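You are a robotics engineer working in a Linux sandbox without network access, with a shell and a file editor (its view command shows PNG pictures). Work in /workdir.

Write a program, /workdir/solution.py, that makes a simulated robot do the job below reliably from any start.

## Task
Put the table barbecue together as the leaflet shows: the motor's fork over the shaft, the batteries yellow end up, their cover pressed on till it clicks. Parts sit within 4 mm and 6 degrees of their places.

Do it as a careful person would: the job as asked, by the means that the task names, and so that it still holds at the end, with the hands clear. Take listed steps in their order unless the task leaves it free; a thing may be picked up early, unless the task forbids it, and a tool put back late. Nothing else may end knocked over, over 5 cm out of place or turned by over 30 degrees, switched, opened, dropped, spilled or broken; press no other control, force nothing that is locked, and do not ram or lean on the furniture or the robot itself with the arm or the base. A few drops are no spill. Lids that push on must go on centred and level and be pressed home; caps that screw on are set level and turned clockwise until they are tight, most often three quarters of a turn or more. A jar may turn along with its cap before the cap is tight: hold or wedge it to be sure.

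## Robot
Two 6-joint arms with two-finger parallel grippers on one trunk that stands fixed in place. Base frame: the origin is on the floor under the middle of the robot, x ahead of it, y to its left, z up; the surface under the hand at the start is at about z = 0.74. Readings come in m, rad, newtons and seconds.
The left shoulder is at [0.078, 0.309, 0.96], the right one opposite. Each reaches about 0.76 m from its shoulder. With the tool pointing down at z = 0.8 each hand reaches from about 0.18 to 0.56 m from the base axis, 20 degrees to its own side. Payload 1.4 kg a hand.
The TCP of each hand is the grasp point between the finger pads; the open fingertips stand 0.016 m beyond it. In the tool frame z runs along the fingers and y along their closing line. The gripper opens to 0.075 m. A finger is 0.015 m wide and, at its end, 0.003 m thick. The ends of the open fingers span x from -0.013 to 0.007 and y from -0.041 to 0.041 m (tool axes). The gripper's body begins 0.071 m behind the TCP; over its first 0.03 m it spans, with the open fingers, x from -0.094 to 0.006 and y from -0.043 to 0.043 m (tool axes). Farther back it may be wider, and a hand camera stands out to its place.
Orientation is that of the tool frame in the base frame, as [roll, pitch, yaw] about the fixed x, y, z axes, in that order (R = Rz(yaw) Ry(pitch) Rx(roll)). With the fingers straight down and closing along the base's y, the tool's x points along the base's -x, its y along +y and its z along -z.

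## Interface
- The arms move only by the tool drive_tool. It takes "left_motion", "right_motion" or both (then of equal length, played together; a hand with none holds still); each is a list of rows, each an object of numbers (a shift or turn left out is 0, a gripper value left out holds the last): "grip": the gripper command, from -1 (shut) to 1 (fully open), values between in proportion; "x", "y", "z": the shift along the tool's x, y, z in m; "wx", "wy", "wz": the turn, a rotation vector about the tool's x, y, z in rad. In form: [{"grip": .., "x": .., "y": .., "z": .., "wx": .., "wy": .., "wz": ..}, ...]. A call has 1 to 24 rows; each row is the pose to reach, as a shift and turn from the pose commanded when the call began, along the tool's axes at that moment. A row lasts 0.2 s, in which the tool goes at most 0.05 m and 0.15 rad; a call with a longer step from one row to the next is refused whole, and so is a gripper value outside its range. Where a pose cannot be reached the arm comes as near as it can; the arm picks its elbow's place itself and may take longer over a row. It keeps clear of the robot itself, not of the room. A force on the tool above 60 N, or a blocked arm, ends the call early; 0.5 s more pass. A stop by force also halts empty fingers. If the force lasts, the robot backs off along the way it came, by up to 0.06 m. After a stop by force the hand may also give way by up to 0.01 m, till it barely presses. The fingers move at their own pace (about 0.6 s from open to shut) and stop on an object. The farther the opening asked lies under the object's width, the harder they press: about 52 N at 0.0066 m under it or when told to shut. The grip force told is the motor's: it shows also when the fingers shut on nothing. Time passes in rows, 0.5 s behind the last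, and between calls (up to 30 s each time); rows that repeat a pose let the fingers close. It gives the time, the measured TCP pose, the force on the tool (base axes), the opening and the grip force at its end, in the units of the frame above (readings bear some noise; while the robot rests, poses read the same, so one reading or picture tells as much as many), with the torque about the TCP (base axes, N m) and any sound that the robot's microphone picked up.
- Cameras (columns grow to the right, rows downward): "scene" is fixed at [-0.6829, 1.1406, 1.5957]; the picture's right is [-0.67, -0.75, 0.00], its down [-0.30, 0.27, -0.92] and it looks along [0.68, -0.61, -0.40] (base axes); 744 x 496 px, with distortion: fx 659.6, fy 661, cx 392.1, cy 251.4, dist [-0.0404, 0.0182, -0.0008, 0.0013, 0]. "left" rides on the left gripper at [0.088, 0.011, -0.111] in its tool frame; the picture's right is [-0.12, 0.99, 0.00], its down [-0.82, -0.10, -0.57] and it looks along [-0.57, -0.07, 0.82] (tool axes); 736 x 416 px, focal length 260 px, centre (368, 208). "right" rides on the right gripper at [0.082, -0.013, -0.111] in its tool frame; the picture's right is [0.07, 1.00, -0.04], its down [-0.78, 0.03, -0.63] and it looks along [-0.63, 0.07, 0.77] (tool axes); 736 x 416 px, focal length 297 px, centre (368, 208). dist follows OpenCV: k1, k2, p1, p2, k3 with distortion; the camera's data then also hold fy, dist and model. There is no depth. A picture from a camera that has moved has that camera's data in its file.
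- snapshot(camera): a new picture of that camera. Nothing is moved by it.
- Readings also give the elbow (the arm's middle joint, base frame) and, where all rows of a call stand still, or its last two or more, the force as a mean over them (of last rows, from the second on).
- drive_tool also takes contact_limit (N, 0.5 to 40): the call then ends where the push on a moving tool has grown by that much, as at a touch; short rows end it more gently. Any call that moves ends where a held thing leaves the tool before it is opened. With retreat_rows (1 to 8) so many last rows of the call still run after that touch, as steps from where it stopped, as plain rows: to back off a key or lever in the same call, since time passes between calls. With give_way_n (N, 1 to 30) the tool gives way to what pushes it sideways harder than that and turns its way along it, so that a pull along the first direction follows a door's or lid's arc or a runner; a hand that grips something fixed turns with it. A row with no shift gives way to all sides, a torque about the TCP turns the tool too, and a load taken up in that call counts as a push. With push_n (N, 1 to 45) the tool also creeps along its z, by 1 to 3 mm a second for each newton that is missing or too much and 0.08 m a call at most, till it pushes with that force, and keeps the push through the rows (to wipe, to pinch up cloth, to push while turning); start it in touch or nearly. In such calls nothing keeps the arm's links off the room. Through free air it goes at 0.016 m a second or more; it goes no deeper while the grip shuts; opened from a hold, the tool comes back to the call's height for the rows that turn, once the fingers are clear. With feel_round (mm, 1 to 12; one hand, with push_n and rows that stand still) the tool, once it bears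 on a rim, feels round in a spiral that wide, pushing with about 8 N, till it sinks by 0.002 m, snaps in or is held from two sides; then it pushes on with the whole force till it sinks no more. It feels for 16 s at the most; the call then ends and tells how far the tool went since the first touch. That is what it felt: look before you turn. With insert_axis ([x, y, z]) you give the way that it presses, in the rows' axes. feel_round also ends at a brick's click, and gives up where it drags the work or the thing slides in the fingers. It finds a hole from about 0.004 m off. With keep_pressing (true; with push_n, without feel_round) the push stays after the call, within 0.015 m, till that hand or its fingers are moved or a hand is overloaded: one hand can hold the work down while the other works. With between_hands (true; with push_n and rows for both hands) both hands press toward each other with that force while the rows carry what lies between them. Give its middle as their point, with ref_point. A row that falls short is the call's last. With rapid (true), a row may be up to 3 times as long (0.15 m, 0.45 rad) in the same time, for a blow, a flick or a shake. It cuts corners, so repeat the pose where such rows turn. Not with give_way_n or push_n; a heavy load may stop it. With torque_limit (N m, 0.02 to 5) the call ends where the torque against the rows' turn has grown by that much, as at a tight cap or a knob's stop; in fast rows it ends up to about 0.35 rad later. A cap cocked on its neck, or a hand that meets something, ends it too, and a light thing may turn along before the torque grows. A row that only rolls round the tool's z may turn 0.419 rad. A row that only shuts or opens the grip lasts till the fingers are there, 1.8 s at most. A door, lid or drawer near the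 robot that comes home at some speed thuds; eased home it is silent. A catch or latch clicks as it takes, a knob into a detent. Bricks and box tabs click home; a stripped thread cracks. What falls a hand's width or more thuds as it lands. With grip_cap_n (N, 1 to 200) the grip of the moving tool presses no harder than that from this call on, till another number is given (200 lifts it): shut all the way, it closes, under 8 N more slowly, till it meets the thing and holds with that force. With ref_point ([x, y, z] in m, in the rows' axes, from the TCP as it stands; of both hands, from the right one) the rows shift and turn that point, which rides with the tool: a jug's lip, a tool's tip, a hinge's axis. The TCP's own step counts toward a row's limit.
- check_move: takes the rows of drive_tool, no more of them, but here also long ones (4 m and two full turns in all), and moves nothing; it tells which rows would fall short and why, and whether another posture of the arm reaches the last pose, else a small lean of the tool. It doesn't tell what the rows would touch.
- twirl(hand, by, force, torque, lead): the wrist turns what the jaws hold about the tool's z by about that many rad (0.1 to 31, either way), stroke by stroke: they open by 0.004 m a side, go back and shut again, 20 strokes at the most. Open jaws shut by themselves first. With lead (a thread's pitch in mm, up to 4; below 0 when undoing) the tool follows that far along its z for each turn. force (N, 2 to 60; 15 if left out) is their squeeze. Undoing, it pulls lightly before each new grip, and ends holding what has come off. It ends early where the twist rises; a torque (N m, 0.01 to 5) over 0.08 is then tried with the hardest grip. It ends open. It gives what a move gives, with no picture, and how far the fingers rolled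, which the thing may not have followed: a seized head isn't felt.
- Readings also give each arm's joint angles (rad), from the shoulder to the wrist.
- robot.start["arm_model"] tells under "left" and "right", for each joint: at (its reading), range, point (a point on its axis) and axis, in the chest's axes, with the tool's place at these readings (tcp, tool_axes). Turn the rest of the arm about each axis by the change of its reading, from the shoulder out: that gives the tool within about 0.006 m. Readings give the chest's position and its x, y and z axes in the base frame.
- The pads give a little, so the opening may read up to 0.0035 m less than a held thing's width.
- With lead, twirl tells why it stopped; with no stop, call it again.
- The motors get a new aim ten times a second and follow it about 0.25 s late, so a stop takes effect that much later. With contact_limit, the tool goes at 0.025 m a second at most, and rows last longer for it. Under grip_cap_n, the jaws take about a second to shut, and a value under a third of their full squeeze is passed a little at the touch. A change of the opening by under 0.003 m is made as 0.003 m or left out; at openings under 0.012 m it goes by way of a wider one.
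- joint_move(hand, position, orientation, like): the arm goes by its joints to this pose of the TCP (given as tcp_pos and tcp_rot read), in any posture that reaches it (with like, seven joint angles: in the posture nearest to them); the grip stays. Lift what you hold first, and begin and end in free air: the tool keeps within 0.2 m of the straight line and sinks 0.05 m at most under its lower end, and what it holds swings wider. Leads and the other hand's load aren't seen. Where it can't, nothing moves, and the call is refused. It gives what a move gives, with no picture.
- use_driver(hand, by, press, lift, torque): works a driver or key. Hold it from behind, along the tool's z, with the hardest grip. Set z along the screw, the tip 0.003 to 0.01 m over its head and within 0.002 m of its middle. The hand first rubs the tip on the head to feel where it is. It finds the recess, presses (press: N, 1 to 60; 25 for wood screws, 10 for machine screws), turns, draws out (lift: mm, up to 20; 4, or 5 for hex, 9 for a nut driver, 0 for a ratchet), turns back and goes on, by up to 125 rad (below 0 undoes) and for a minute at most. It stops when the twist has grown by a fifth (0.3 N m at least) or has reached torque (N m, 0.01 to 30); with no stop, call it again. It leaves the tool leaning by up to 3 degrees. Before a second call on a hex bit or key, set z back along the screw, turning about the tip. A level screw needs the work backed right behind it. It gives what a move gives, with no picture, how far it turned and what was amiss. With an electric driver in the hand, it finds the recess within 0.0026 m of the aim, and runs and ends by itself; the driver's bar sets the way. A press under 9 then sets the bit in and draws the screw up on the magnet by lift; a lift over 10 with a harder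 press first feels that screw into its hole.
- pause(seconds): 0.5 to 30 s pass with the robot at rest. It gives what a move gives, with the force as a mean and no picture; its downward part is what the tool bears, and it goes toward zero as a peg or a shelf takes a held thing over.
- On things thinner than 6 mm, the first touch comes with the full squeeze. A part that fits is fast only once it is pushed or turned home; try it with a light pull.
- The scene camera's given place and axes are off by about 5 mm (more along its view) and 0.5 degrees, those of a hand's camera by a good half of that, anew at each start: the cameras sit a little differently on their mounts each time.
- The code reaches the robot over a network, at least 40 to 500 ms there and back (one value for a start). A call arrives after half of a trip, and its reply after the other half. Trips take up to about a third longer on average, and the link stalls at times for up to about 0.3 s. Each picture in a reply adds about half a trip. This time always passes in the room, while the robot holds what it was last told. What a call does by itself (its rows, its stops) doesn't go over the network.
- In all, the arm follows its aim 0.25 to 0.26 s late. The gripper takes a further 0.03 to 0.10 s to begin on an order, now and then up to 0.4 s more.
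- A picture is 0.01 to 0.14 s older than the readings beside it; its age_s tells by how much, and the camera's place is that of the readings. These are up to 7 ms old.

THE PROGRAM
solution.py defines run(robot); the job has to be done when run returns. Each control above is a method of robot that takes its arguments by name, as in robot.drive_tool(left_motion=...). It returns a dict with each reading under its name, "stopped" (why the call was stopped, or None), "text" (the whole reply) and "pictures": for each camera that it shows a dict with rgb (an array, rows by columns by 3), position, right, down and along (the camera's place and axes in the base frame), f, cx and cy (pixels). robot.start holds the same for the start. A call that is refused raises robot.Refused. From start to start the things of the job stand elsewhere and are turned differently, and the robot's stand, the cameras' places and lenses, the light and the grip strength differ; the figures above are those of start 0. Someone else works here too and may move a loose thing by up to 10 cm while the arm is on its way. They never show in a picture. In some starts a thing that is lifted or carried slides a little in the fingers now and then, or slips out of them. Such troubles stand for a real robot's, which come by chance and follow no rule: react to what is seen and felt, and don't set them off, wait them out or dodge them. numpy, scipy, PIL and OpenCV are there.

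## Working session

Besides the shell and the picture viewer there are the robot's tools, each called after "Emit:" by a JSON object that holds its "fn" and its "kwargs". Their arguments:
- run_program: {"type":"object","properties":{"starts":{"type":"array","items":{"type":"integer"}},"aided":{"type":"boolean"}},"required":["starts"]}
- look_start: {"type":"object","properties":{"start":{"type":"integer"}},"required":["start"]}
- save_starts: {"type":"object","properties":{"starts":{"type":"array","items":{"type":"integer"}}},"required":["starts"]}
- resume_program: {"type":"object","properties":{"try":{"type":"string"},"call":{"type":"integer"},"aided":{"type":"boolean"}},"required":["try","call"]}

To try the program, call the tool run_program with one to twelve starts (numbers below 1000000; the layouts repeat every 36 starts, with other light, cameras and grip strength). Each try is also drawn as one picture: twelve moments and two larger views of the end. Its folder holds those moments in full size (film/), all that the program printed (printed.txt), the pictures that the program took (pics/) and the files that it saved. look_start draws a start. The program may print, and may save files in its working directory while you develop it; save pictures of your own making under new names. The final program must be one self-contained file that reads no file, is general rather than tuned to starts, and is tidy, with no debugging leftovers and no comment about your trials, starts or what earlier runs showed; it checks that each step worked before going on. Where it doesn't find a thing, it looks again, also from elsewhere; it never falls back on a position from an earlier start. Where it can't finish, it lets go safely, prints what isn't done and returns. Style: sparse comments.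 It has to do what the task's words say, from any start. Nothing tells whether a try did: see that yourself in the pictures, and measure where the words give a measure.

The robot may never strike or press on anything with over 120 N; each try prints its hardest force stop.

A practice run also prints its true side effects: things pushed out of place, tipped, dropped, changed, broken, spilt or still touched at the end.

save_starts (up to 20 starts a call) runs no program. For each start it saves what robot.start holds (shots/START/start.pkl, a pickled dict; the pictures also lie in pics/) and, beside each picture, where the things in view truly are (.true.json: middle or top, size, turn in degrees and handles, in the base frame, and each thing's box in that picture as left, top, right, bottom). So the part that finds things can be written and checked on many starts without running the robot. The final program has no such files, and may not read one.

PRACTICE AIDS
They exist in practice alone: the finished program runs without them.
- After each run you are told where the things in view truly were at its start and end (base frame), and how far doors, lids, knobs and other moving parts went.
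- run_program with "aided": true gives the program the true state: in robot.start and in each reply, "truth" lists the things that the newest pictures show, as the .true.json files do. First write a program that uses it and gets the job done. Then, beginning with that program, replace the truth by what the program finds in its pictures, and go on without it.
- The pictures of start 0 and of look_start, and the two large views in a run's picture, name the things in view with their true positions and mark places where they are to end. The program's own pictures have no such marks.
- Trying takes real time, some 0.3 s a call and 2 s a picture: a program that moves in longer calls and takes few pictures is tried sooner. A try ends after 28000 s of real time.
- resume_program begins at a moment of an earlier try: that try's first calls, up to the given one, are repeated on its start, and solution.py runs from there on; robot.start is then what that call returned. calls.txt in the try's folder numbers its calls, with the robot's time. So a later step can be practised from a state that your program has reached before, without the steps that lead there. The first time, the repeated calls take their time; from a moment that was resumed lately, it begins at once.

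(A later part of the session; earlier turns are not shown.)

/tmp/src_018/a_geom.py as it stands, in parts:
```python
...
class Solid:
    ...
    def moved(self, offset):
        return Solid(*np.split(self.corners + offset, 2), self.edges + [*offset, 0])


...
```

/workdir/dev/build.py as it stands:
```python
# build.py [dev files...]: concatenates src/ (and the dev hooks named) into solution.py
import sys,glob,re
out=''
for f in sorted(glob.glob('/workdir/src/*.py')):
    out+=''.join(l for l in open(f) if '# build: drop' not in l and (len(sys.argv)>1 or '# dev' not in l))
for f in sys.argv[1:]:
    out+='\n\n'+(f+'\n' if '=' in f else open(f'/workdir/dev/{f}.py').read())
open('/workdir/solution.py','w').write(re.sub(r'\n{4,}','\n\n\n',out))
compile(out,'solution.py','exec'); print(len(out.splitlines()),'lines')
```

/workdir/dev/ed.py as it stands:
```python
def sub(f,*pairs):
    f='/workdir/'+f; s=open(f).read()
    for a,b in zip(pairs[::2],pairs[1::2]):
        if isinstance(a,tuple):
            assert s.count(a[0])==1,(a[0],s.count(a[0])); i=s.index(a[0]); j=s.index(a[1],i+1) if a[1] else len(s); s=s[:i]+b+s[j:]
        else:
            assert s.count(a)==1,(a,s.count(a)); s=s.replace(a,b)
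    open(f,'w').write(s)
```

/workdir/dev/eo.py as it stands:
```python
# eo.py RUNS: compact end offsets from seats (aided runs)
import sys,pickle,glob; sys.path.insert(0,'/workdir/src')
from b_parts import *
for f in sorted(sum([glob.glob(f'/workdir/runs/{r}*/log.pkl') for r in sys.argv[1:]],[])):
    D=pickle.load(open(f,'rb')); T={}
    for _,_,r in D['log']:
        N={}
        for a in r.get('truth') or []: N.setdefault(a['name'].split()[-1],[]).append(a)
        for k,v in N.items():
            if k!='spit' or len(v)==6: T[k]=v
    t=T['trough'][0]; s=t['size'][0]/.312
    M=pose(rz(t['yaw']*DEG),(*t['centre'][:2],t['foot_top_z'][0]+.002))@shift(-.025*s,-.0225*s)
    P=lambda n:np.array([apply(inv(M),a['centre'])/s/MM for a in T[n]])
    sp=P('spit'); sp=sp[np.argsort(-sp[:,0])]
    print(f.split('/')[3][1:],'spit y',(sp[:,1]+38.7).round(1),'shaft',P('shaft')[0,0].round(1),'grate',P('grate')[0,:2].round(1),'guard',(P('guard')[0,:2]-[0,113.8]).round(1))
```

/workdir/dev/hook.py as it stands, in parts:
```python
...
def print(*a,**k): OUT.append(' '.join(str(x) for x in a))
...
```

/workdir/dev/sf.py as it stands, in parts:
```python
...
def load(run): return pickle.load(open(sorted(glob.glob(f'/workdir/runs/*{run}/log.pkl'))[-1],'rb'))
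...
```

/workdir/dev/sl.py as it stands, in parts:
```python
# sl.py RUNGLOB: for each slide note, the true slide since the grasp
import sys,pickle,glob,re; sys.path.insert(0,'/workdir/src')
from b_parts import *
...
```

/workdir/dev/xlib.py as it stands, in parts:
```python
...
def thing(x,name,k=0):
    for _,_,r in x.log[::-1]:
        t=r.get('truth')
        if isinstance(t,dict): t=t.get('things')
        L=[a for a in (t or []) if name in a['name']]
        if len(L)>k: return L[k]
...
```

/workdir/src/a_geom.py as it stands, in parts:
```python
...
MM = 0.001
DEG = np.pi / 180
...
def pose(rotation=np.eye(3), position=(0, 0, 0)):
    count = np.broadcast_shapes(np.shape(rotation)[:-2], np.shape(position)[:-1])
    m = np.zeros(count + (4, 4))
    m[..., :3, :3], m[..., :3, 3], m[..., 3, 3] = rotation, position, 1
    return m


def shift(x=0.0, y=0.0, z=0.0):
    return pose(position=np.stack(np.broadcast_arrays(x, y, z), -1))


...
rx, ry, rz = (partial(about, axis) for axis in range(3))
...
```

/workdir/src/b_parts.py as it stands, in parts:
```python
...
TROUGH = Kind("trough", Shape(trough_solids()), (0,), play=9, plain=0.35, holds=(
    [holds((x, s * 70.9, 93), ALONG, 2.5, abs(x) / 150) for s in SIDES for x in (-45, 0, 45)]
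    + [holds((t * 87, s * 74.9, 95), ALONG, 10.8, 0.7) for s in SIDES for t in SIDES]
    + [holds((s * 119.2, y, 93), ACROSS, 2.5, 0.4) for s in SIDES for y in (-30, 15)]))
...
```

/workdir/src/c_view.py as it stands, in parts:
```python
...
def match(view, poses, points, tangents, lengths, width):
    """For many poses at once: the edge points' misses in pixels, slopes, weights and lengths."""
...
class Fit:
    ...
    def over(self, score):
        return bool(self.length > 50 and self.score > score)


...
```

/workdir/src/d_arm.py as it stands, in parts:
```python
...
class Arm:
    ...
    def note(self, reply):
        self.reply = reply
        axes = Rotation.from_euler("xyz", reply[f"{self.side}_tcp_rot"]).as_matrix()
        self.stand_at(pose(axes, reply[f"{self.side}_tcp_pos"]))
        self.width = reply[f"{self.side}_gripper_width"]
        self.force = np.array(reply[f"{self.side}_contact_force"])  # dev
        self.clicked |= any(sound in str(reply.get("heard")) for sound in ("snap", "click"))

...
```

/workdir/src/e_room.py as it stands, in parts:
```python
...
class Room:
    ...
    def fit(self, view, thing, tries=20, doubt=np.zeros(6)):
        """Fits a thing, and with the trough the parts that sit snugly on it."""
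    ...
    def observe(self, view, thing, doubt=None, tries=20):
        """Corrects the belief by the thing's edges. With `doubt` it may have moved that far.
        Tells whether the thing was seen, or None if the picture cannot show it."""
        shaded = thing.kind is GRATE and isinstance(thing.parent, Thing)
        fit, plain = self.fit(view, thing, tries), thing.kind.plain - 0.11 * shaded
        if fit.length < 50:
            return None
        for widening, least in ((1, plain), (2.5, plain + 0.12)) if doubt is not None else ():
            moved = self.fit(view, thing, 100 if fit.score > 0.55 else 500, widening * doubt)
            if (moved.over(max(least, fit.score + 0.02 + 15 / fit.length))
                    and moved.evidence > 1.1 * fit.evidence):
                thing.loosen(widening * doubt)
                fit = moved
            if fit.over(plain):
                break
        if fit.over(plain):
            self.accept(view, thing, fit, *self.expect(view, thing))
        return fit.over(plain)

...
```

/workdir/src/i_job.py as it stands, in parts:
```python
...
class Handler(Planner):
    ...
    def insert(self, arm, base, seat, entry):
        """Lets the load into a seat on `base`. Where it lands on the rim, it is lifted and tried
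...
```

View /workdir/view/a.png

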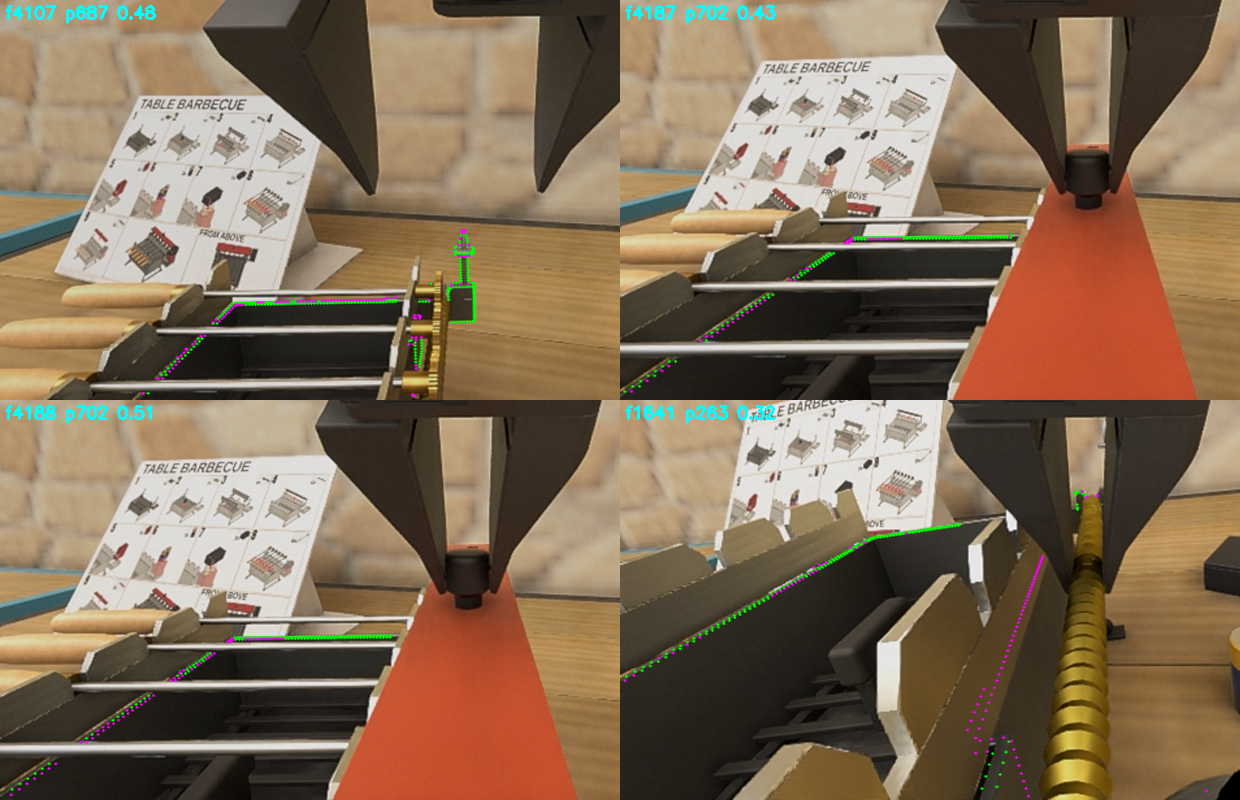

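```bash
cd /workdir && cat > /tmp/mv.py <<'EOF'
import sys,pickle,glob,re; sys.path.insert(0,'/workdir/src')
from b_parts import *
np.set_printoptions(precision=1,suppress=True,linewidth=200)
for f in sorted(glob.glob('/workdir/runs/03[245]*/out.txt')):
    run=f.split('/')[3]; D=pickle.load(open(f.replace('out.txt','log.pkl'),'rb')); log=D['log']
    notes=[(l.split()[1],int(l.split()[-1])) for l in open(f) if re.match(r'NOTE \w+:[lr]',l)]
    F=[x for x in D['fits'] if x['kind']=='trough']
    def err(x):
        t=[a for a in log[x['pic']][2].get('truth') or [] if 'trough' in a['name']]
        if not t: return None
        t=t[0]; s=t['size'][0]/.312; M=pose(rz(t['yaw']*DEG),(*t['centre'][:2],t['foot_top_z'][0]+.002))@shift(-.025*s,-.0225*s)
        return (inv(M)@x['at']@[0,.05,.11,1])[:2]/MM
    for z,a,b in zip(F,F[1:],F[2:]):
        if a['pic']!=b['pic'] or z['pic']==a['pic'] or a['pic']<35 or a['length']<50: continue
        ev=lambda x:(x['score']-.25)*x['length']
        if b['score']>max(.35,a['score']+.02+15/a['length']) and ev(b)>1.1*ev(a) and a['score']>.35 and err(a) is not None:
            n=[m for m in notes if m[1]<=a['pic']][-1:]; r=log[a['pic']]; side=r[1]['camera']
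            w=[x[2][side+'_gripper_width'] for x in log[:a['pic']] if side+'_gripper_width' in x[2]][-1]
            print(run[-3:],a['pic'],n[0][0] if n else '',f"w{w*1000:.0f} {a['score']:.2f}>{b['score']:.2f}/{b['length']:.0f}",err(a),err(b))
EOF
python /tmp/mv.py | tr -s ' '
```

```text
144 83 grate:r18@47 w11 0.57>0.60/3642 [-5.1 53.2] [-7.2 53.7]
144 586 guard:r104@30 w18 0.55>0.62/2031 [-4.2 52.1] [-4.3 52. ]
146 100 drag:l10/10>-171 w65 0.44>0.66/1916 [-22.4 51.2] [ 1.8 51.2]
146 138 rest:r38@30 w75 0.56>0.61/2877 [ 1.2 51.4] [ 2.4 53.2]
146 218 motor:r15@20 w63 0.45>0.51/2004 [-2.4 52. ] [-4.3 51.7]
147 606 spit:l6@40 w4 0.42>0.47/3133 [ 1.7 52.3] [ 1.5 52.4]
147 634 spit:l8@52 w4 0.48>0.62/384 [ 1.2 51.9] [13.8 37.9]
147 641 spit:l8@52 w4 0.35>0.49/723 [11.2 48.5] [ 7.2 52.5]
148 82 grate:r9@56 w11 0.45>0.49/1458 [ 4. 49.7] [ 7.4 50.2]
148 253 rest:r36@10 w3 0.60>0.63/1076 [-3.5 52.4] [-3.8 52.5]
149 484 spit:l3@10 w4 0.52>0.55/4654 [ 1.6 51.7] [ 1.7 52.1]
150 69 grate:l28@40 w43 0.54>0.62/4755 [ 4.1 37.7] [ 2.9 36.1]
150 202 rest:r39@40 w3 0.49>0.55/2018 [15.2 49. ] [12.4 52. ]
150 232 shaft:r80@10 w13 0.48>0.56/2814 [ 7.9 52.6] [ 6.8 52.7]
150 258 motor:r39@40 w35 0.40>0.55/3534 [10.3 45.6] [12.8 45.2]
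150 654 guard:r169@20 w18 0.39>0.45/1709 [ 9.4 49. ] [11.2 49.8]
152 72 grate:l28@40 w41 0.50>0.56/4917 [-0.5 45.4] [-2.1 47. ]
153 371 cover:r16@30 w39 0.45>0.56/4880 [ 4.6 50.6] [ 3.6 49.5]
153 577 spit:l3@10 w75 0.49>0.52/3443 [ 3.6 49.5] [ 3.6 49.8]
153 577 spit:l3@10 w75 0.48>0.53/3449 [ 3.6 49.5] [ 3.7 49.7]
154 297 motor:r14@10 w65 0.53>0.59/2708 [-2. 44.9] [-1.8 45.1]
154 429 cover:r5@30 w42 0.54>0.57/3141 [-1.9 46.8] [-2.5 47.5]
156 92 drag:r21/21>-170 w65 0.54>0.62/3085 [-12.3 53.8] [-12.3 51. ]
157 67 grate:l5@30 w12 0.44>0.51/841 [-3.3 50.7] [ 1.9 51.4]
157 162 grate:l5@30 w65 0.36>0.56/2665 [ 0.7 54.7] [-1.7 45.8]
157 219 grate:l7@47 w12 0.51>0.65/946 [ 5.6 56. ] [ 3.7 54.3]
157 114 grate:l6@40 w66 0.68>0.75/1705 [-0.8 47.5] [-3.4 47.4]
157 191 grate:l15@20 w12 0.74>0.79/1662 [ 4.2 47.9] [ 5. 47.8]
157 320 shaft:r81@20 w64 0.43>0.46/3667 [ 2.8 49.1] [ 2.7 49.3]
160 81 grate:r7@47 w11 0.54>0.59/3624 [ 1.1 50.2] [ 2.6 50.6]
162 702 guard:r138@40 w18 0.43>0.51/1479 [-0.9 52.2] [ 0.8 55.9]
166 335 battery:r50@40 w23 0.45>0.52/3178 [-2. 44.9] [-1.5 47.1]
166 455 spit:l5@30 w3 0.46>0.53/4873 [-2. 43.7] [-1.8 43.5]
169 312 battery:r62@47 w65 0.55>0.58/3593 [-3.1 47.4] [-3.1 47.4]
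```

```bash
cd /workdir && cat > /tmp/e.py <<'EOF'
import sys; sys.path.insert(0,'/workdir/dev')
from ed import sub
sub('src/e_room.py','''            if (moved.over(max(least, fit.score + 0.02 + 15 / fit.length))
                    and moved.evidence > 1.1 * fit.evidence):
''','''            margin = 0.02 + (100 if thing.kind is TROUGH else 15) / fit.length
            if moved.over(max(least, fit.score + margin)) and moved.evidence > 1.1 * fit.evidence:
''')
EOF
python /tmp/e.py; python dev/build.py hook r0; df -h /workdir | tail -1
```

```text
2748 lines
/dev/vda        252G   14G   68G  17% /
```

Emit:
{"fn": "run_program", "kwargs": {"starts": [164,165,167,168,171,172,173,177], "aided": true}}

```text
start 164: the program ran to its end; ended at 1066 s after 686 calls; force stops 0; side effects: none; picture: runs/036_start164/film.png
truly, at the start (base frame, m): barbecue trough middle [0.426, -0.282, 0.824], turned -104.0 degrees; charcoal grate middle [0.223, -0.223, 0.772], turned -90.0 degrees; notched spit rest middle [0.263, -0.538, 0.78], turned -4.0 degrees; notched spit rest middle [0.265, -0.497, 0.78], turned -4.0 degrees; brass worm shaft middle [0.307, -0.63, 0.766], turned -19.0 degrees; red spit motor middle [0.263, -0.403, 0.776], turned -103.0 degrees; blue battery middle [0.752, -0.478, 0.768], turned 55.0 degrees; blue battery middle [0.683, -0.332, 0.768], turned -90.0 degrees; cogged spit middle [0.321, 0.236, 0.767], turned -87.0 degrees; cogged spit middle [0.323, 0.191, 0.767], turned -87.0 degrees; cogged spit middle [0.325, 0.147, 0.767], turned -87.0 degrees; cogged spit middle [0.327, 0.102, 0.767], turned -87.0 degrees; cogged spit middle [0.329, 0.057, 0.767], turned -87.0 degrees; cogged spit middle [0.331, 0.013, 0.767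], turned -87.0 degrees; red cog guard middle [0.437, -0.762, 0.757], turned -5.0 degrees; battery cover middle [0.591, -0.465, 0.759], turned 103.0 degrees
truly, at the end (base frame, m): barbecue trough middle [0.387, -0.222, 0.824], turned -106.0 degrees; charcoal grate middle [0.372, -0.193, 0.818], turned 74.0 degrees; notched spit rest middle [0.441, -0.213, 0.856], turned 74.0 degrees; notched spit rest middle [0.302, -0.174, 0.856], turned 74.0 degrees; brass worm shaft middle [0.46, -0.22, 0.852], turned 74.0 degrees; red spit motor middle [0.422, -0.362, 0.846], turned -106.0 degrees; cogged spit middle [0.362, -0.094, 0.874], turned -106.0 degrees; cogged spit middle [0.353, -0.131, 0.874], turned -105.0 degrees; cogged spit middle [0.342, -0.165, 0.874], turned -106.0 degrees; cogged spit middle [0.331, -0.202, 0.874], turned -106.0 degrees; cogged spit middle [0.322, -0.237, 0.874], turned -105.0 degrees; cogged spit middle [0.313, -0.273, 0.874], turned -105.0 degrees; red cog guard middle [0.477, -0.221, 0.903], turned 75.0 degrees; battery cover middle [0.421, -0.367, 0.885], turned 74.0 degrees; slotted block middle [0.264, -0.519, 0.756], turned -94.0 degrees; shaft block middle [0.308, -0.629, 0.756], turned -109.0 degrees
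drag:r3/3>-104 aside grate:r23@-15 grate:r2@0 c drag:r7/7>-112 grate:r13@0 rest:r35@0 slid6 rest:r35@0 shaft:r80@10 motor:r2@0 battery:r17@40 slid8 x aside battery:r10@60 battery:r57@0 [battery LOST #372] found[0 0 0 1 0 0] battery:r57@0 cover:r5@30 x press14! spit:r2@0 c spit:r2@0 spit:r3@10 spit:r4@20 spit:l28@40 spit:l4@20 guard:r83@40 The barbecue is put together. 1990s

start 165: the program ran to its end; ended at 1076 s after 616 calls; force stops 0; side effects: none; picture: runs/036_start165/film.png
truly, at the start (base frame, m): barbecue trough middle [0.489, -0.01, 0.812], turned -92.0 degrees; charcoal grate middle [0.284, 0.027, 0.759], turned -91.0 degrees; notched spit rest middle [0.408, -0.29, 0.768], turned 7.0 degrees; notched spit rest middle [0.402, -0.245, 0.768], turned 7.0 degrees; brass worm shaft middle [0.399, -0.374, 0.753], turned 176.0 degrees; red spit motor middle [0.305, -0.128, 0.764], turned -124.0 degrees; blue battery middle [0.652, -0.319, 0.755], turned -173.0 degrees; blue battery middle [0.573, -0.265, 0.755], turned -172.0 degrees; cogged spit middle [0.418, 0.474, 0.755], turned -97.0 degrees; cogged spit middle [0.412, 0.429, 0.755], turned -97.0 degrees; cogged spit middle [0.407, 0.383, 0.755], turned -97.0 degrees; cogged spit middle [0.402, 0.338, 0.755], turned -97.0 degrees; cogged spit middle [0.396, 0.292, 0.755], turned -97.0 degrees; cogged spit middle [0.391, 0.248, 0.755], turned -97.0 degrees; red cog guard middle [0.766, -0.244, 0.744], turned 84.0 degrees; battery cover middle [0.651, -0.173, 0.746], turned 90.0 degrees
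truly, at the end (base frame, m): barbecue trough middle [0.344, 0.032, 0.812], turned -172.0 degrees; charcoal grate middle [0.366, 0.058, 0.807], turned -172.0 degrees; notched spit rest middle [0.356, 0.13, 0.846], turned 8.0 degrees; notched spit rest middle [0.375, -0.016, 0.846], turned 8.0 degrees; brass worm shaft middle [0.38, -0.036, 0.841], turned -172.0 degrees; red spit motor middle [0.226, -0.058, 0.835], turned -173.0 degrees; cogged spit middle [0.455, 0.106, 0.863], turned -173.0 degrees; cogged spit middle [0.418, 0.101, 0.863], turned -173.0 degrees; cogged spit middle [0.379, 0.095, 0.863], turned -173.0 degrees; cogged spit middle [0.342, 0.091, 0.863], turned -173.0 degrees; cogged spit middle [0.304, 0.087, 0.863], turned -173.0 degrees; cogged spit middle [0.266, 0.082, 0.863], turned -173.0 degrees; red cog guard middle [0.38, -0.055, 0.893], turned 7.0 degrees; battery cover middle [0.221, -0.058, 0.875], turned -173.0 degrees; shaft block middle [0.399, -0.373, 0.743], turned -94.0 degrees; spit rack middle [0.441, 0.356, 0.745], turned -97.0 degrees
grate:l5@30 drag:l15/15>-173 grate:l13@0 slid4 slid-3 c rest:r36@10 slid19 slid-11 rest:r38@30 x shaft:r79@0 motor:r14@10 battery:r103@20 battery:r203@30 cover:r17@40 press14! spit:l2@0 spit:l3@10 pullcog guard[ 0.1  1.4 -0.9 -1.5 -0.5 -1.9][-0.15 -0.01 -0.  ] guard:r104@30 The barbecue is put together. 1950s

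start 167: the program ran to its end; ended at 998 s after 622 calls; force stops 0; side effects: none; picture: runs/036_start167/film.png
truly, at the start (base frame, m): barbecue trough middle [0.516, 0.016, 0.814], turned -92.0 degrees; charcoal grate middle [0.309, 0.068, 0.76], turned -84.0 degrees; notched spit rest middle [0.381, -0.252, 0.769], turned 7.0 degrees; notched spit rest middle [0.376, -0.213, 0.769], turned 7.0 degrees; brass worm shaft middle [0.369, -0.329, 0.754], turned -164.0 degrees; red spit motor middle [0.335, -0.126, 0.765], turned 18.0 degrees; blue battery middle [0.727, -0.186, 0.756], turned 145.0 degrees; blue battery middle [0.599, -0.393, 0.756], turned 88.0 degrees; cogged spit middle [0.281, 0.487, 0.756], turned -41.0 degrees; cogged spit middle [0.316, 0.457, 0.756], turned -41.0 degrees; cogged spit middle [0.351, 0.427, 0.756], turned -41.0 degrees; cogged spit middle [0.386, 0.397, 0.756], turned -41.0 degrees; cogged spit middle [0.422, 0.366, 0.756], turned -41.0 degrees; cogged spit middle [0.457, 0.336, 0.756], turned -41.0 degrees; red cog guard middle [0.386, -0.396, 0.745], turned 13.0 degrees; battery cover middle [0.415, -0.47, 0.747], turned -94.0 degrees
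truly, at the end (base frame, m): barbecue trough middle [0.348, 0.039, 0.814], turned -172.0 degrees; charcoal grate middle [0.37, 0.066, 0.809], turned -172.0 degrees; notched spit rest middle [0.36, 0.139, 0.848], turned 8.0 degrees; notched spit rest middle [0.38, -0.009, 0.848], turned 8.0 degrees; brass worm shaft middle [0.385, -0.031, 0.844], turned -172.0 degrees; red spit motor middle [0.23, -0.053, 0.838], turned -172.0 degrees; cogged spit middle [0.461, 0.114, 0.866], turned -172.0 degrees; cogged spit middle [0.421, 0.11, 0.866], turned -172.0 degrees; cogged spit middle [0.385, 0.104, 0.866], turned -172.0 degrees; cogged spit middle [0.346, 0.099, 0.866], turned -172.0 degrees; cogged spit middle [0.307, 0.094, 0.866], turned -172.0 degrees; cogged spit middle [0.269, 0.088, 0.866], turned -172.0 degrees; red cog guard middle [0.386, -0.048, 0.897], turned 8.0 degrees; battery cover middle [0.225, -0.054, 0.879], turned 8.0 degrees; spit rack middle [0.393, 0.44, 0.746], turned -40.0 degrees; shaft block middle [0.368, -0.326, 0.744], turned -74.0 degrees
grate:l5@30 drag:l12/12>-173 grate:l13@0 c rest:r36@10 rest:r39@40 shaft:r79@0 motor:l13@0 battery:r103@20 battery:r206@52 cover:r13@0 x x press28! spit:l2@0 c spit:l2@0 c spit:l3@10 c guard:r79@0 The barbecue is put together. 1871s

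start 168: the program ran to its end; ended at 1134 s after 652 calls; force stops 0; side effects: none; picture: runs/036_start168/film.png
truly, at the start (base frame, m): barbecue trough middle [0.443, 0.097, 0.819], turned -83.0 degrees; charcoal grate middle [0.23, 0.134, 0.763], turned -82.0 degrees; notched spit rest middle [0.325, -0.168, 0.772], turned 7.0 degrees; notched spit rest middle [0.32, -0.124, 0.772], turned 7.0 degrees; brass worm shaft middle [0.366, -0.238, 0.757], turned -173.0 degrees; red spit motor middle [0.29, -0.049, 0.768], turned 140.0 degrees; blue battery middle [0.509, -0.302, 0.759], turned -8.0 degrees; blue battery middle [0.671, 0.036, 0.759], turned 133.0 degrees; cogged spit middle [0.225, 0.55, 0.759], turned -78.0 degrees; cogged spit middle [0.235, 0.504, 0.759], turned -78.0 degrees; cogged spit middle [0.245, 0.457, 0.759], turned -78.0 degrees; cogged spit middle [0.254, 0.411, 0.759], turned -79.0 degrees; cogged spit middle [0.264, 0.363, 0.759], turned -78.0 degrees; cogged spit middle [0.273, 0.316, 0.759], turned -78.0 degrees; red cog guard middle [0.377, -0.416, 0.747], turned -89.0 degrees; battery cover middle [0.683, -0.081, 0.749], turned -49.0 degrees
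truly, at the end (base frame, m): barbecue trough middle [0.333, 0.142, 0.819], turned -166.0 degrees; charcoal grate middle [0.354, 0.172, 0.813], turned -166.0 degrees; notched spit rest middle [0.335, 0.247, 0.854], turned 14.0 degrees; notched spit rest middle [0.371, 0.096, 0.854], turned 14.0 degrees; brass worm shaft middle [0.378, 0.075, 0.85], turned -166.0 degrees; red spit motor middle [0.221, 0.036, 0.843], turned -167.0 degrees; cogged spit middle [0.44, 0.232, 0.873], turned -167.0 degrees; cogged spit middle [0.402, 0.223, 0.873], turned -167.0 degrees; cogged spit middle [0.363, 0.214, 0.873], turned -166.0 degrees; cogged spit middle [0.324, 0.203, 0.873], turned -166.0 degrees; cogged spit middle [0.286, 0.194, 0.873], turned -166.0 degrees; cogged spit middle [0.247, 0.184, 0.873], turned -166.0 degrees; red cog guard middle [0.382, 0.058, 0.904], turned 13.0 degrees; battery cover middle [0.215, 0.035, 0.885], turned 14.0 degrees; spit rack middle [0.287, 0.441, 0.748], turned -78.0 degrees; leaflet middle [0.564, 0.532, 0.864], turned -88.0 degrees
grate:l3@10 slid8 slid-3 drag:r17/17>-164 grate:l13@0 rest:l37@20 rest:l13@0 [spit rest is out of the left arm's reach #181] rest:l17@40 ? shaft:r80@10 c c motor:l13@0 battery:r90@0 battery:r208@60 cover:r19@52 press6! spit:l2@0 slid6 c spit:l2@0 slid9 c spit:l24@0 slid9 c spit:l24@0 slid7 c spit:l2@0 spit:l3@10 guard:r147@20 The barbecue is put together. 2084s

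start 171: the program ran to its end; ended at 1106 s after 665 calls; force stops 0; side effects: none; picture: runs/036_start171/film.png
truly, at the start (base frame, m): barbecue trough middle [0.468, 0.144, 0.829], turned -88.0 degrees; charcoal grate middle [0.276, 0.157, 0.776], turned -88.0 degrees; notched spit rest middle [0.419, -0.16, 0.785], turned -2.0 degrees; notched spit rest middle [0.42, -0.122, 0.785], turned -2.0 degrees; brass worm shaft middle [0.349, -0.235, 0.77], turned -177.0 degrees; red spit motor middle [0.34, -0.005, 0.781], turned -20.0 degrees; blue battery middle [0.472, -0.351, 0.773], turned 179.0 degrees; blue battery middle [0.62, 0.219, 0.773], turned -142.0 degrees; cogged spit middle [0.333, 0.587, 0.772], turned -85.0 degrees; cogged spit middle [0.337, 0.541, 0.772], turned -85.0 degrees; cogged spit middle [0.341, 0.497, 0.772], turned -85.0 degrees; cogged spit middle [0.345, 0.451, 0.772], turned -85.0 degrees; cogged spit middle [0.349, 0.406, 0.772], turned -85.0 degrees; cogged spit middle [0.353, 0.36, 0.772], turned -85.0 degrees; red cog guard middle [0.789, -0.221, 0.761], turned 11.0 degrees; battery cover middle [0.748, 0.085, 0.763], turned -23.0 degrees
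truly, at the end (base frame, m): barbecue trough middle [0.362, 0.056, 0.829], turned -158.0 degrees; charcoal grate middle [0.376, 0.086, 0.824], turned -157.0 degrees; notched spit rest middle [0.404, 0.018, 0.862], turned 22.0 degrees; notched spit rest middle [0.348, 0.153, 0.862], turned 22.0 degrees; brass worm shaft middle [0.414, -0.001, 0.858], turned -157.0 degrees; red spit motor middle [0.271, -0.059, 0.852], turned -157.0 degrees; cogged spit middle [0.45, 0.156, 0.88], turned -158.0 degrees; cogged spit middle [0.414, 0.142, 0.88], turned -158.0 degrees; cogged spit middle [0.38, 0.128, 0.88], turned -158.0 degrees; cogged spit middle [0.344, 0.113, 0.88], turned -158.0 degrees; cogged spit middle [0.31, 0.099, 0.88], turned -158.0 degrees; cogged spit middle [0.274, 0.083, 0.88], turned -158.0 degrees; red cog guard middle [0.42, -0.016, 0.91], turned 22.0 degrees; battery cover middle [0.267, -0.061, 0.892], turned -157.0 degrees; spit rack middle [0.38, 0.476, 0.762], turned -85.0 degrees; shaft block middle [0.349, -0.235, 0.76], turned -87.0 degrees
grate:l3@10 aside motor:l2@0 drag:l10/10>-160 grate:l13@0 c rest:r37@20 ? rest:l38@30 ? shaft:r80@10 motor:l2@0 battery:r79@0 battery:l49@30 pullbattery cover[-0.3  1.5 -1.1 -1.6 -0.3 -1.7][-0.08  0.13 -0.  ] pullbattery cover[-0.   1.3 -1.  -1.  -0.2  1.4][-0.15  0.02 -0.  ] cover:l3@10 press34! spit:l2@0 spit:l3@10 pullcog guard[ 0.1  1.5 -0.9 -1.8 -0.3 -1.7][-0.15 -0.02 -0.  ] guard:r137@30 The barbecue is put together. 2023s

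start 172: the program ran to its end; ended at 1111 s after 631 calls; force stops 0; side effects: none; picture: runs/036_start172/film.png
truly, at the start (base frame, m): barbecue trough middle [0.566, -0.106, 0.835], turned -94.0 degrees; charcoal grate middle [0.371, -0.052, 0.779], turned -96.0 degrees; notched spit rest middle [0.392, -0.353, 0.788], turned -4.0 degrees; notched spit rest middle [0.395, -0.312, 0.788], turned -4.0 degrees; brass worm shaft middle [0.497, -0.42, 0.773], turned -174.0 degrees; red spit motor middle [0.312, -0.22, 0.784], turned -98.0 degrees; blue battery middle [0.351, -0.652, 0.775], turned -64.0 degrees; blue battery middle [0.386, -0.241, 0.775], turned -18.0 degrees; cogged spit middle [0.492, 0.408, 0.774], turned -100.0 degrees; cogged spit middle [0.484, 0.361, 0.774], turned -100.0 degrees; cogged spit middle [0.475, 0.313, 0.774], turned -100.0 degrees; cogged spit middle [0.467, 0.266, 0.774], turned -100.0 degrees; cogged spit middle [0.459, 0.218, 0.774], turned -100.0 degrees; cogged spit middle [0.451, 0.171, 0.774], turned -100.0 degrees; red cog guard middle [0.373, -0.499, 0.763], turned 6.0 degrees; battery cover middle [0.608, -0.335, 0.765], turned 47.0 degrees
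truly, at the end (base frame, m): barbecue trough middle [0.43, -0.046, 0.835], turned -112.0 degrees; charcoal grate middle [0.417, -0.013, 0.829], turned -112.0 degrees; notched spit rest middle [0.346, 0.016, 0.87], turned 68.0 degrees; notched spit rest middle [0.491, -0.041, 0.87], turned 68.0 degrees; brass worm shaft middle [0.51, -0.049, 0.865], turned -112.0 degrees; red spit motor middle [0.451, -0.199, 0.859], turned -112.0 degrees; cogged spit middle [0.419, 0.095, 0.888], turned -112.0 degrees; cogged spit middle [0.405, 0.057, 0.888], turned -112.0 degrees; cogged spit middle [0.389, 0.02, 0.888], turned -112.0 degrees; cogged spit middle [0.374, -0.016, 0.888], turned -112.0 degrees; cogged spit middle [0.36, -0.053, 0.888], turned -112.0 degrees; cogged spit middle [0.345, -0.091, 0.888], turned -112.0 degrees; red cog guard middle [0.527, -0.057, 0.92], turned 68.0 degrees; battery cover middle [0.449, -0.204, 0.901], turned 68.0 degrees; slotted block middle [0.393, -0.332, 0.762], turned -94.0 degrees; shaft block middle [0.497, -0.42, 0.762], turned -83.0 degrees
grate:r27@30 c drag:r8/8>-112 grate:r15@20 c c c rest:r38@30 slid4 rest:r36@10 x shaft:r125@20 motor:r13@0 battery:r13@0 battery:r167@0 ? cover:r4@20 press34! spit:l4@20 spit:l3@10 c c spit:l3@10 c c c spit:l3@10 guard:r104@30 The barbecue is put together. 2025s

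start 173: the program ran to its end; ended at 1426 s after 714 calls; force stops 1, the hardest at 66 N; side effects: none; picture: runs/036_start173/film.png
truly, at the start (base frame, m): barbecue trough middle [0.593, -0.007, 0.829], turned -88.0 degrees; charcoal grate middle [0.378, 0.049, 0.776], turned -93.0 degrees; notched spit rest middle [0.433, -0.267, 0.785], turned 7.0 degrees; notched spit rest middle [0.428, -0.226, 0.785], turned 7.0 degrees; brass worm shaft middle [0.448, -0.354, 0.77], turned -179.0 degrees; red spit motor middle [0.371, -0.124, 0.781], turned 112.0 degrees; blue battery middle [0.61, -0.552, 0.772], turned -33.0 degrees; blue battery middle [0.802, -0.333, 0.772], turned -58.0 degrees; cogged spit middle [0.42, 0.468, 0.772], turned -58.0 degrees; cogged spit middle [0.442, 0.43, 0.772], turned -59.0 degrees; cogged spit middle [0.465, 0.391, 0.772], turned -59.0 degrees; cogged spit middle [0.489, 0.352, 0.772], turned -59.0 degrees; cogged spit middle [0.512, 0.313, 0.772], turned -59.0 degrees; cogged spit middle [0.535, 0.275, 0.772], turned -59.0 degrees; red cog guard middle [0.549, -0.471, 0.761], turned -174.0 degrees; battery cover middle [0.593, -0.239, 0.763], turned -178.0 degrees
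truly, at the end (base frame, m): barbecue trough middle [0.433, 0.036, 0.829], turned -167.0 degrees; charcoal grate middle [0.452, 0.063, 0.823], turned -168.0 degrees; notched spit rest middle [0.437, 0.134, 0.862], turned 12.0 degrees; notched spit rest middle [0.468, -0.008, 0.862], turned 13.0 degrees; brass worm shaft middle [0.476, -0.028, 0.857], turned -168.0 degrees; red spit motor middle [0.325, -0.062, 0.851], turned -167.0 degrees; cogged spit middle [0.537, 0.119, 0.879], turned -168.0 degrees; cogged spit middle [0.499, 0.109, 0.879], turned -168.0 degrees; cogged spit middle [0.463, 0.102, 0.879], turned -168.0 degrees; cogged spit middle [0.427, 0.095, 0.879], turned -168.0 degrees; cogged spit middle [0.39, 0.086, 0.879], turned -168.0 degrees; cogged spit middle [0.353, 0.078, 0.879], turned -168.0 degrees; red cog guard middle [0.477, -0.045, 0.909], turned -167.0 degrees; battery cover middle [0.32, -0.064, 0.891], turned 12.0 degrees; shaft block middle [0.448, -0.354, 0.76], turned -89.0 degrees; spit rack middle [0.508, 0.39, 0.762], turned -59.0 degrees
grate:l28@40 c c c drag:r12/12>-169 grate:l14@10 c c rest:r37@20 rest:r40@47 shaft:r81@20 motor:r13@0 battery:r105@40 aside battery:r272@62 [right arm was stopped #330] back aside battery:r295@64 [right arm was stopped #355] back aside battery:r295@64 [right arm was stopped #380] back pullbattery[-0.1  1.5 -0.8 -2.1 -0.1 -1.6][-0.15  0.01 -0.  ] battery:r193@40 cover:r13@0 x press34! spit:l3@10 c spit:l2@0 spit:l3@10 spit:l4@20 c c spit:l5@30 guard:r147@20 The barbecue is put together. 2259s

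start 177: the program ran to its end; ended at 1079 s after 627 calls; force stops 0; side effects: none; picture: runs/036_start177/film.png
truly, at the start (base frame, m): barbecue trough middle [0.52, -0.14, 0.827], turned -94.0 degrees; charcoal grate middle [0.321, -0.047, 0.775], turned -102.0 degrees; notched spit rest middle [0.34, -0.39, 0.783], turned -4.0 degrees; notched spit rest middle [0.342, -0.352, 0.783], turned -4.0 degrees; brass worm shaft middle [0.332, -0.471, 0.769], turned -13.0 degrees; red spit motor middle [0.302, -0.226, 0.78], turned -147.0 degrees; blue battery middle [0.549, -0.423, 0.771], turned -12.0 degrees; blue battery middle [0.66, -0.105, 0.771], turned -85.0 degrees; cogged spit middle [0.391, 0.347, 0.771], turned -77.0 degrees; cogged spit middle [0.401, 0.304, 0.771], turned -77.0 degrees; cogged spit middle [0.411, 0.26, 0.771], turned -77.0 degrees; cogged spit middle [0.421, 0.216, 0.771], turned -77.0 degrees; cogged spit middle [0.431, 0.172, 0.771], turned -77.0 degrees; cogged spit middle [0.441, 0.128, 0.771], turned -77.0 degrees; red cog guard middle [0.664, -0.538, 0.76], turned 9.0 degrees; battery cover middle [0.705, -0.296, 0.762], turned 76.0 degrees
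truly, at the end (base frame, m): barbecue trough middle [0.393, -0.092, 0.827], turned -111.0 degrees; charcoal grate middle [0.381, -0.06, 0.822], turned -111.0 degrees; notched spit rest middle [0.449, -0.086, 0.86], turned 69.0 degrees; notched spit rest middle [0.313, -0.035, 0.86], turned 69.0 degrees; brass worm shaft middle [0.468, -0.095, 0.856], turned 69.0 degrees; red spit motor middle [0.416, -0.234, 0.85], turned -111.0 degrees; cogged spit middle [0.381, 0.04, 0.877], turned -111.0 degrees; cogged spit middle [0.367, 0.004, 0.877], turned -111.0 degrees; cogged spit middle [0.354, -0.031, 0.877], turned -111.0 degrees; cogged spit middle [0.342, -0.066, 0.877], turned -110.0 degrees; cogged spit middle [0.328, -0.1, 0.877], turned -110.0 degrees; cogged spit middle [0.314, -0.136, 0.877], turned -110.0 degrees; red cog guard middle [0.486, -0.1, 0.907], turned 69.0 degrees; battery cover middle [0.415, -0.239, 0.889], turned 69.0 degrees; shaft block middle [0.332, -0.472, 0.759], turned -103.0 degrees; slotted block middle [0.341, -0.37, 0.759], turned -94.0 degrees
grate:r16@30 c drag:r8/8>-112 grate:r14@10 c rest:r36@10 shaft:r81@20 c motor:r14@10 battery:r13@0 battery:r51@47 cover:r7@47 x x x press22! spit:l5@30 spit:l4@20 spit:l3@10 c c spit:l3@10 guard:r117@47 x x slid19 slid-6 The barbecue is put together. 1987s
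```

```bash
cd /workdir && ls && ls src dev && wc -l src/*.py && python dev/eo.py 036
```

```text
dev
pics
runs
shots
solution.py
src
start0
view
dev:
ba.pkl
ba.py
ba0.py
ba2.py
ba3.py
bt.py
build.py
c.py
ca.py
ce.py
crop.py
e1.py
e2.py
e3.py
ed.py
endoff.py
eo.py
ff.py
fitg.py
ft.py
hook.py
kin.py
kin20.pkl
lay.py
leaf.pkl
leaf.py
lv.py
md.py
mk.py
mock.py
mont.py
mv.py
o.sh
old
params.json
pm.py
r0.py
r1.py
r2.py
r3.py
r4.py
r5.py
r6.py
r7.py
r8.py
refine.py
rel.py
replay.py
rp.py
sf.py
sl.py
stiff.py
t1.py
t2.py
tr.py
truth.py
v.py
v.sh
vz.py
xlib.py

src:
a_geom.py
b_parts.py
c_view.py
d_arm.py
e_room.py
f_find.py
g_plan.py
i_job.py
   247 src/a_geom.py
   236 src/b_parts.py
   258 src/c_view.py
   348 src/d_arm.py
   382 src/e_room.py
   275 src/f_find.py
   367 src/g_plan.py
   540 src/i_job.py
  2653 total
36_start164 spit y [ 2.2  0.9 -0.1  0.3  1.5 -0.1] shaft 2.2 grate [ 0.5 -0.7] guard [-1.6 -2.2]
36_start165 spit y [0.  0.4 1.7 2.9 2.4 2.6] shaft -1.5 grate [-0.7 -0.5] guard [1.2 1. ]
36_start167 spit y [1.9 1.2 1.7 2.2 1.2 2.8] shaft -1.8 grate [-0.5 -1.1] guard [-0.4 -0.2]
36_start168 spit y [1.7 1.5 1.9 0.7 1.4 1.9] shaft -1.5 grate [-1.7 -0.7] guard [-1.3 -1.1]
36_start171 spit y [ 2.3  0.9  0.6  0.2 -0.   0.5] shaft -2.3 grate [ 0.4 -0.4] guard [-2.2 -1.4]
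36_start172 spit y [1.5 1.2 0.4 0.8 1.7 0.5] shaft -1.2 grate [ 0.2 -1. ] guard [-0.2 -0.7]
36_start173 spit y [0.7 1.3 0.8 2.1 3.4 2.2] shaft -3.2 grate [-0.2 -0.1] guard [-0.3 -0.1]
36_start177 spit y [1.5 1.7 2.6 1.2 0.8 1. ] shaft 0.2 grate [-1.3 -0.8] guard [-1.6  1.1]
```

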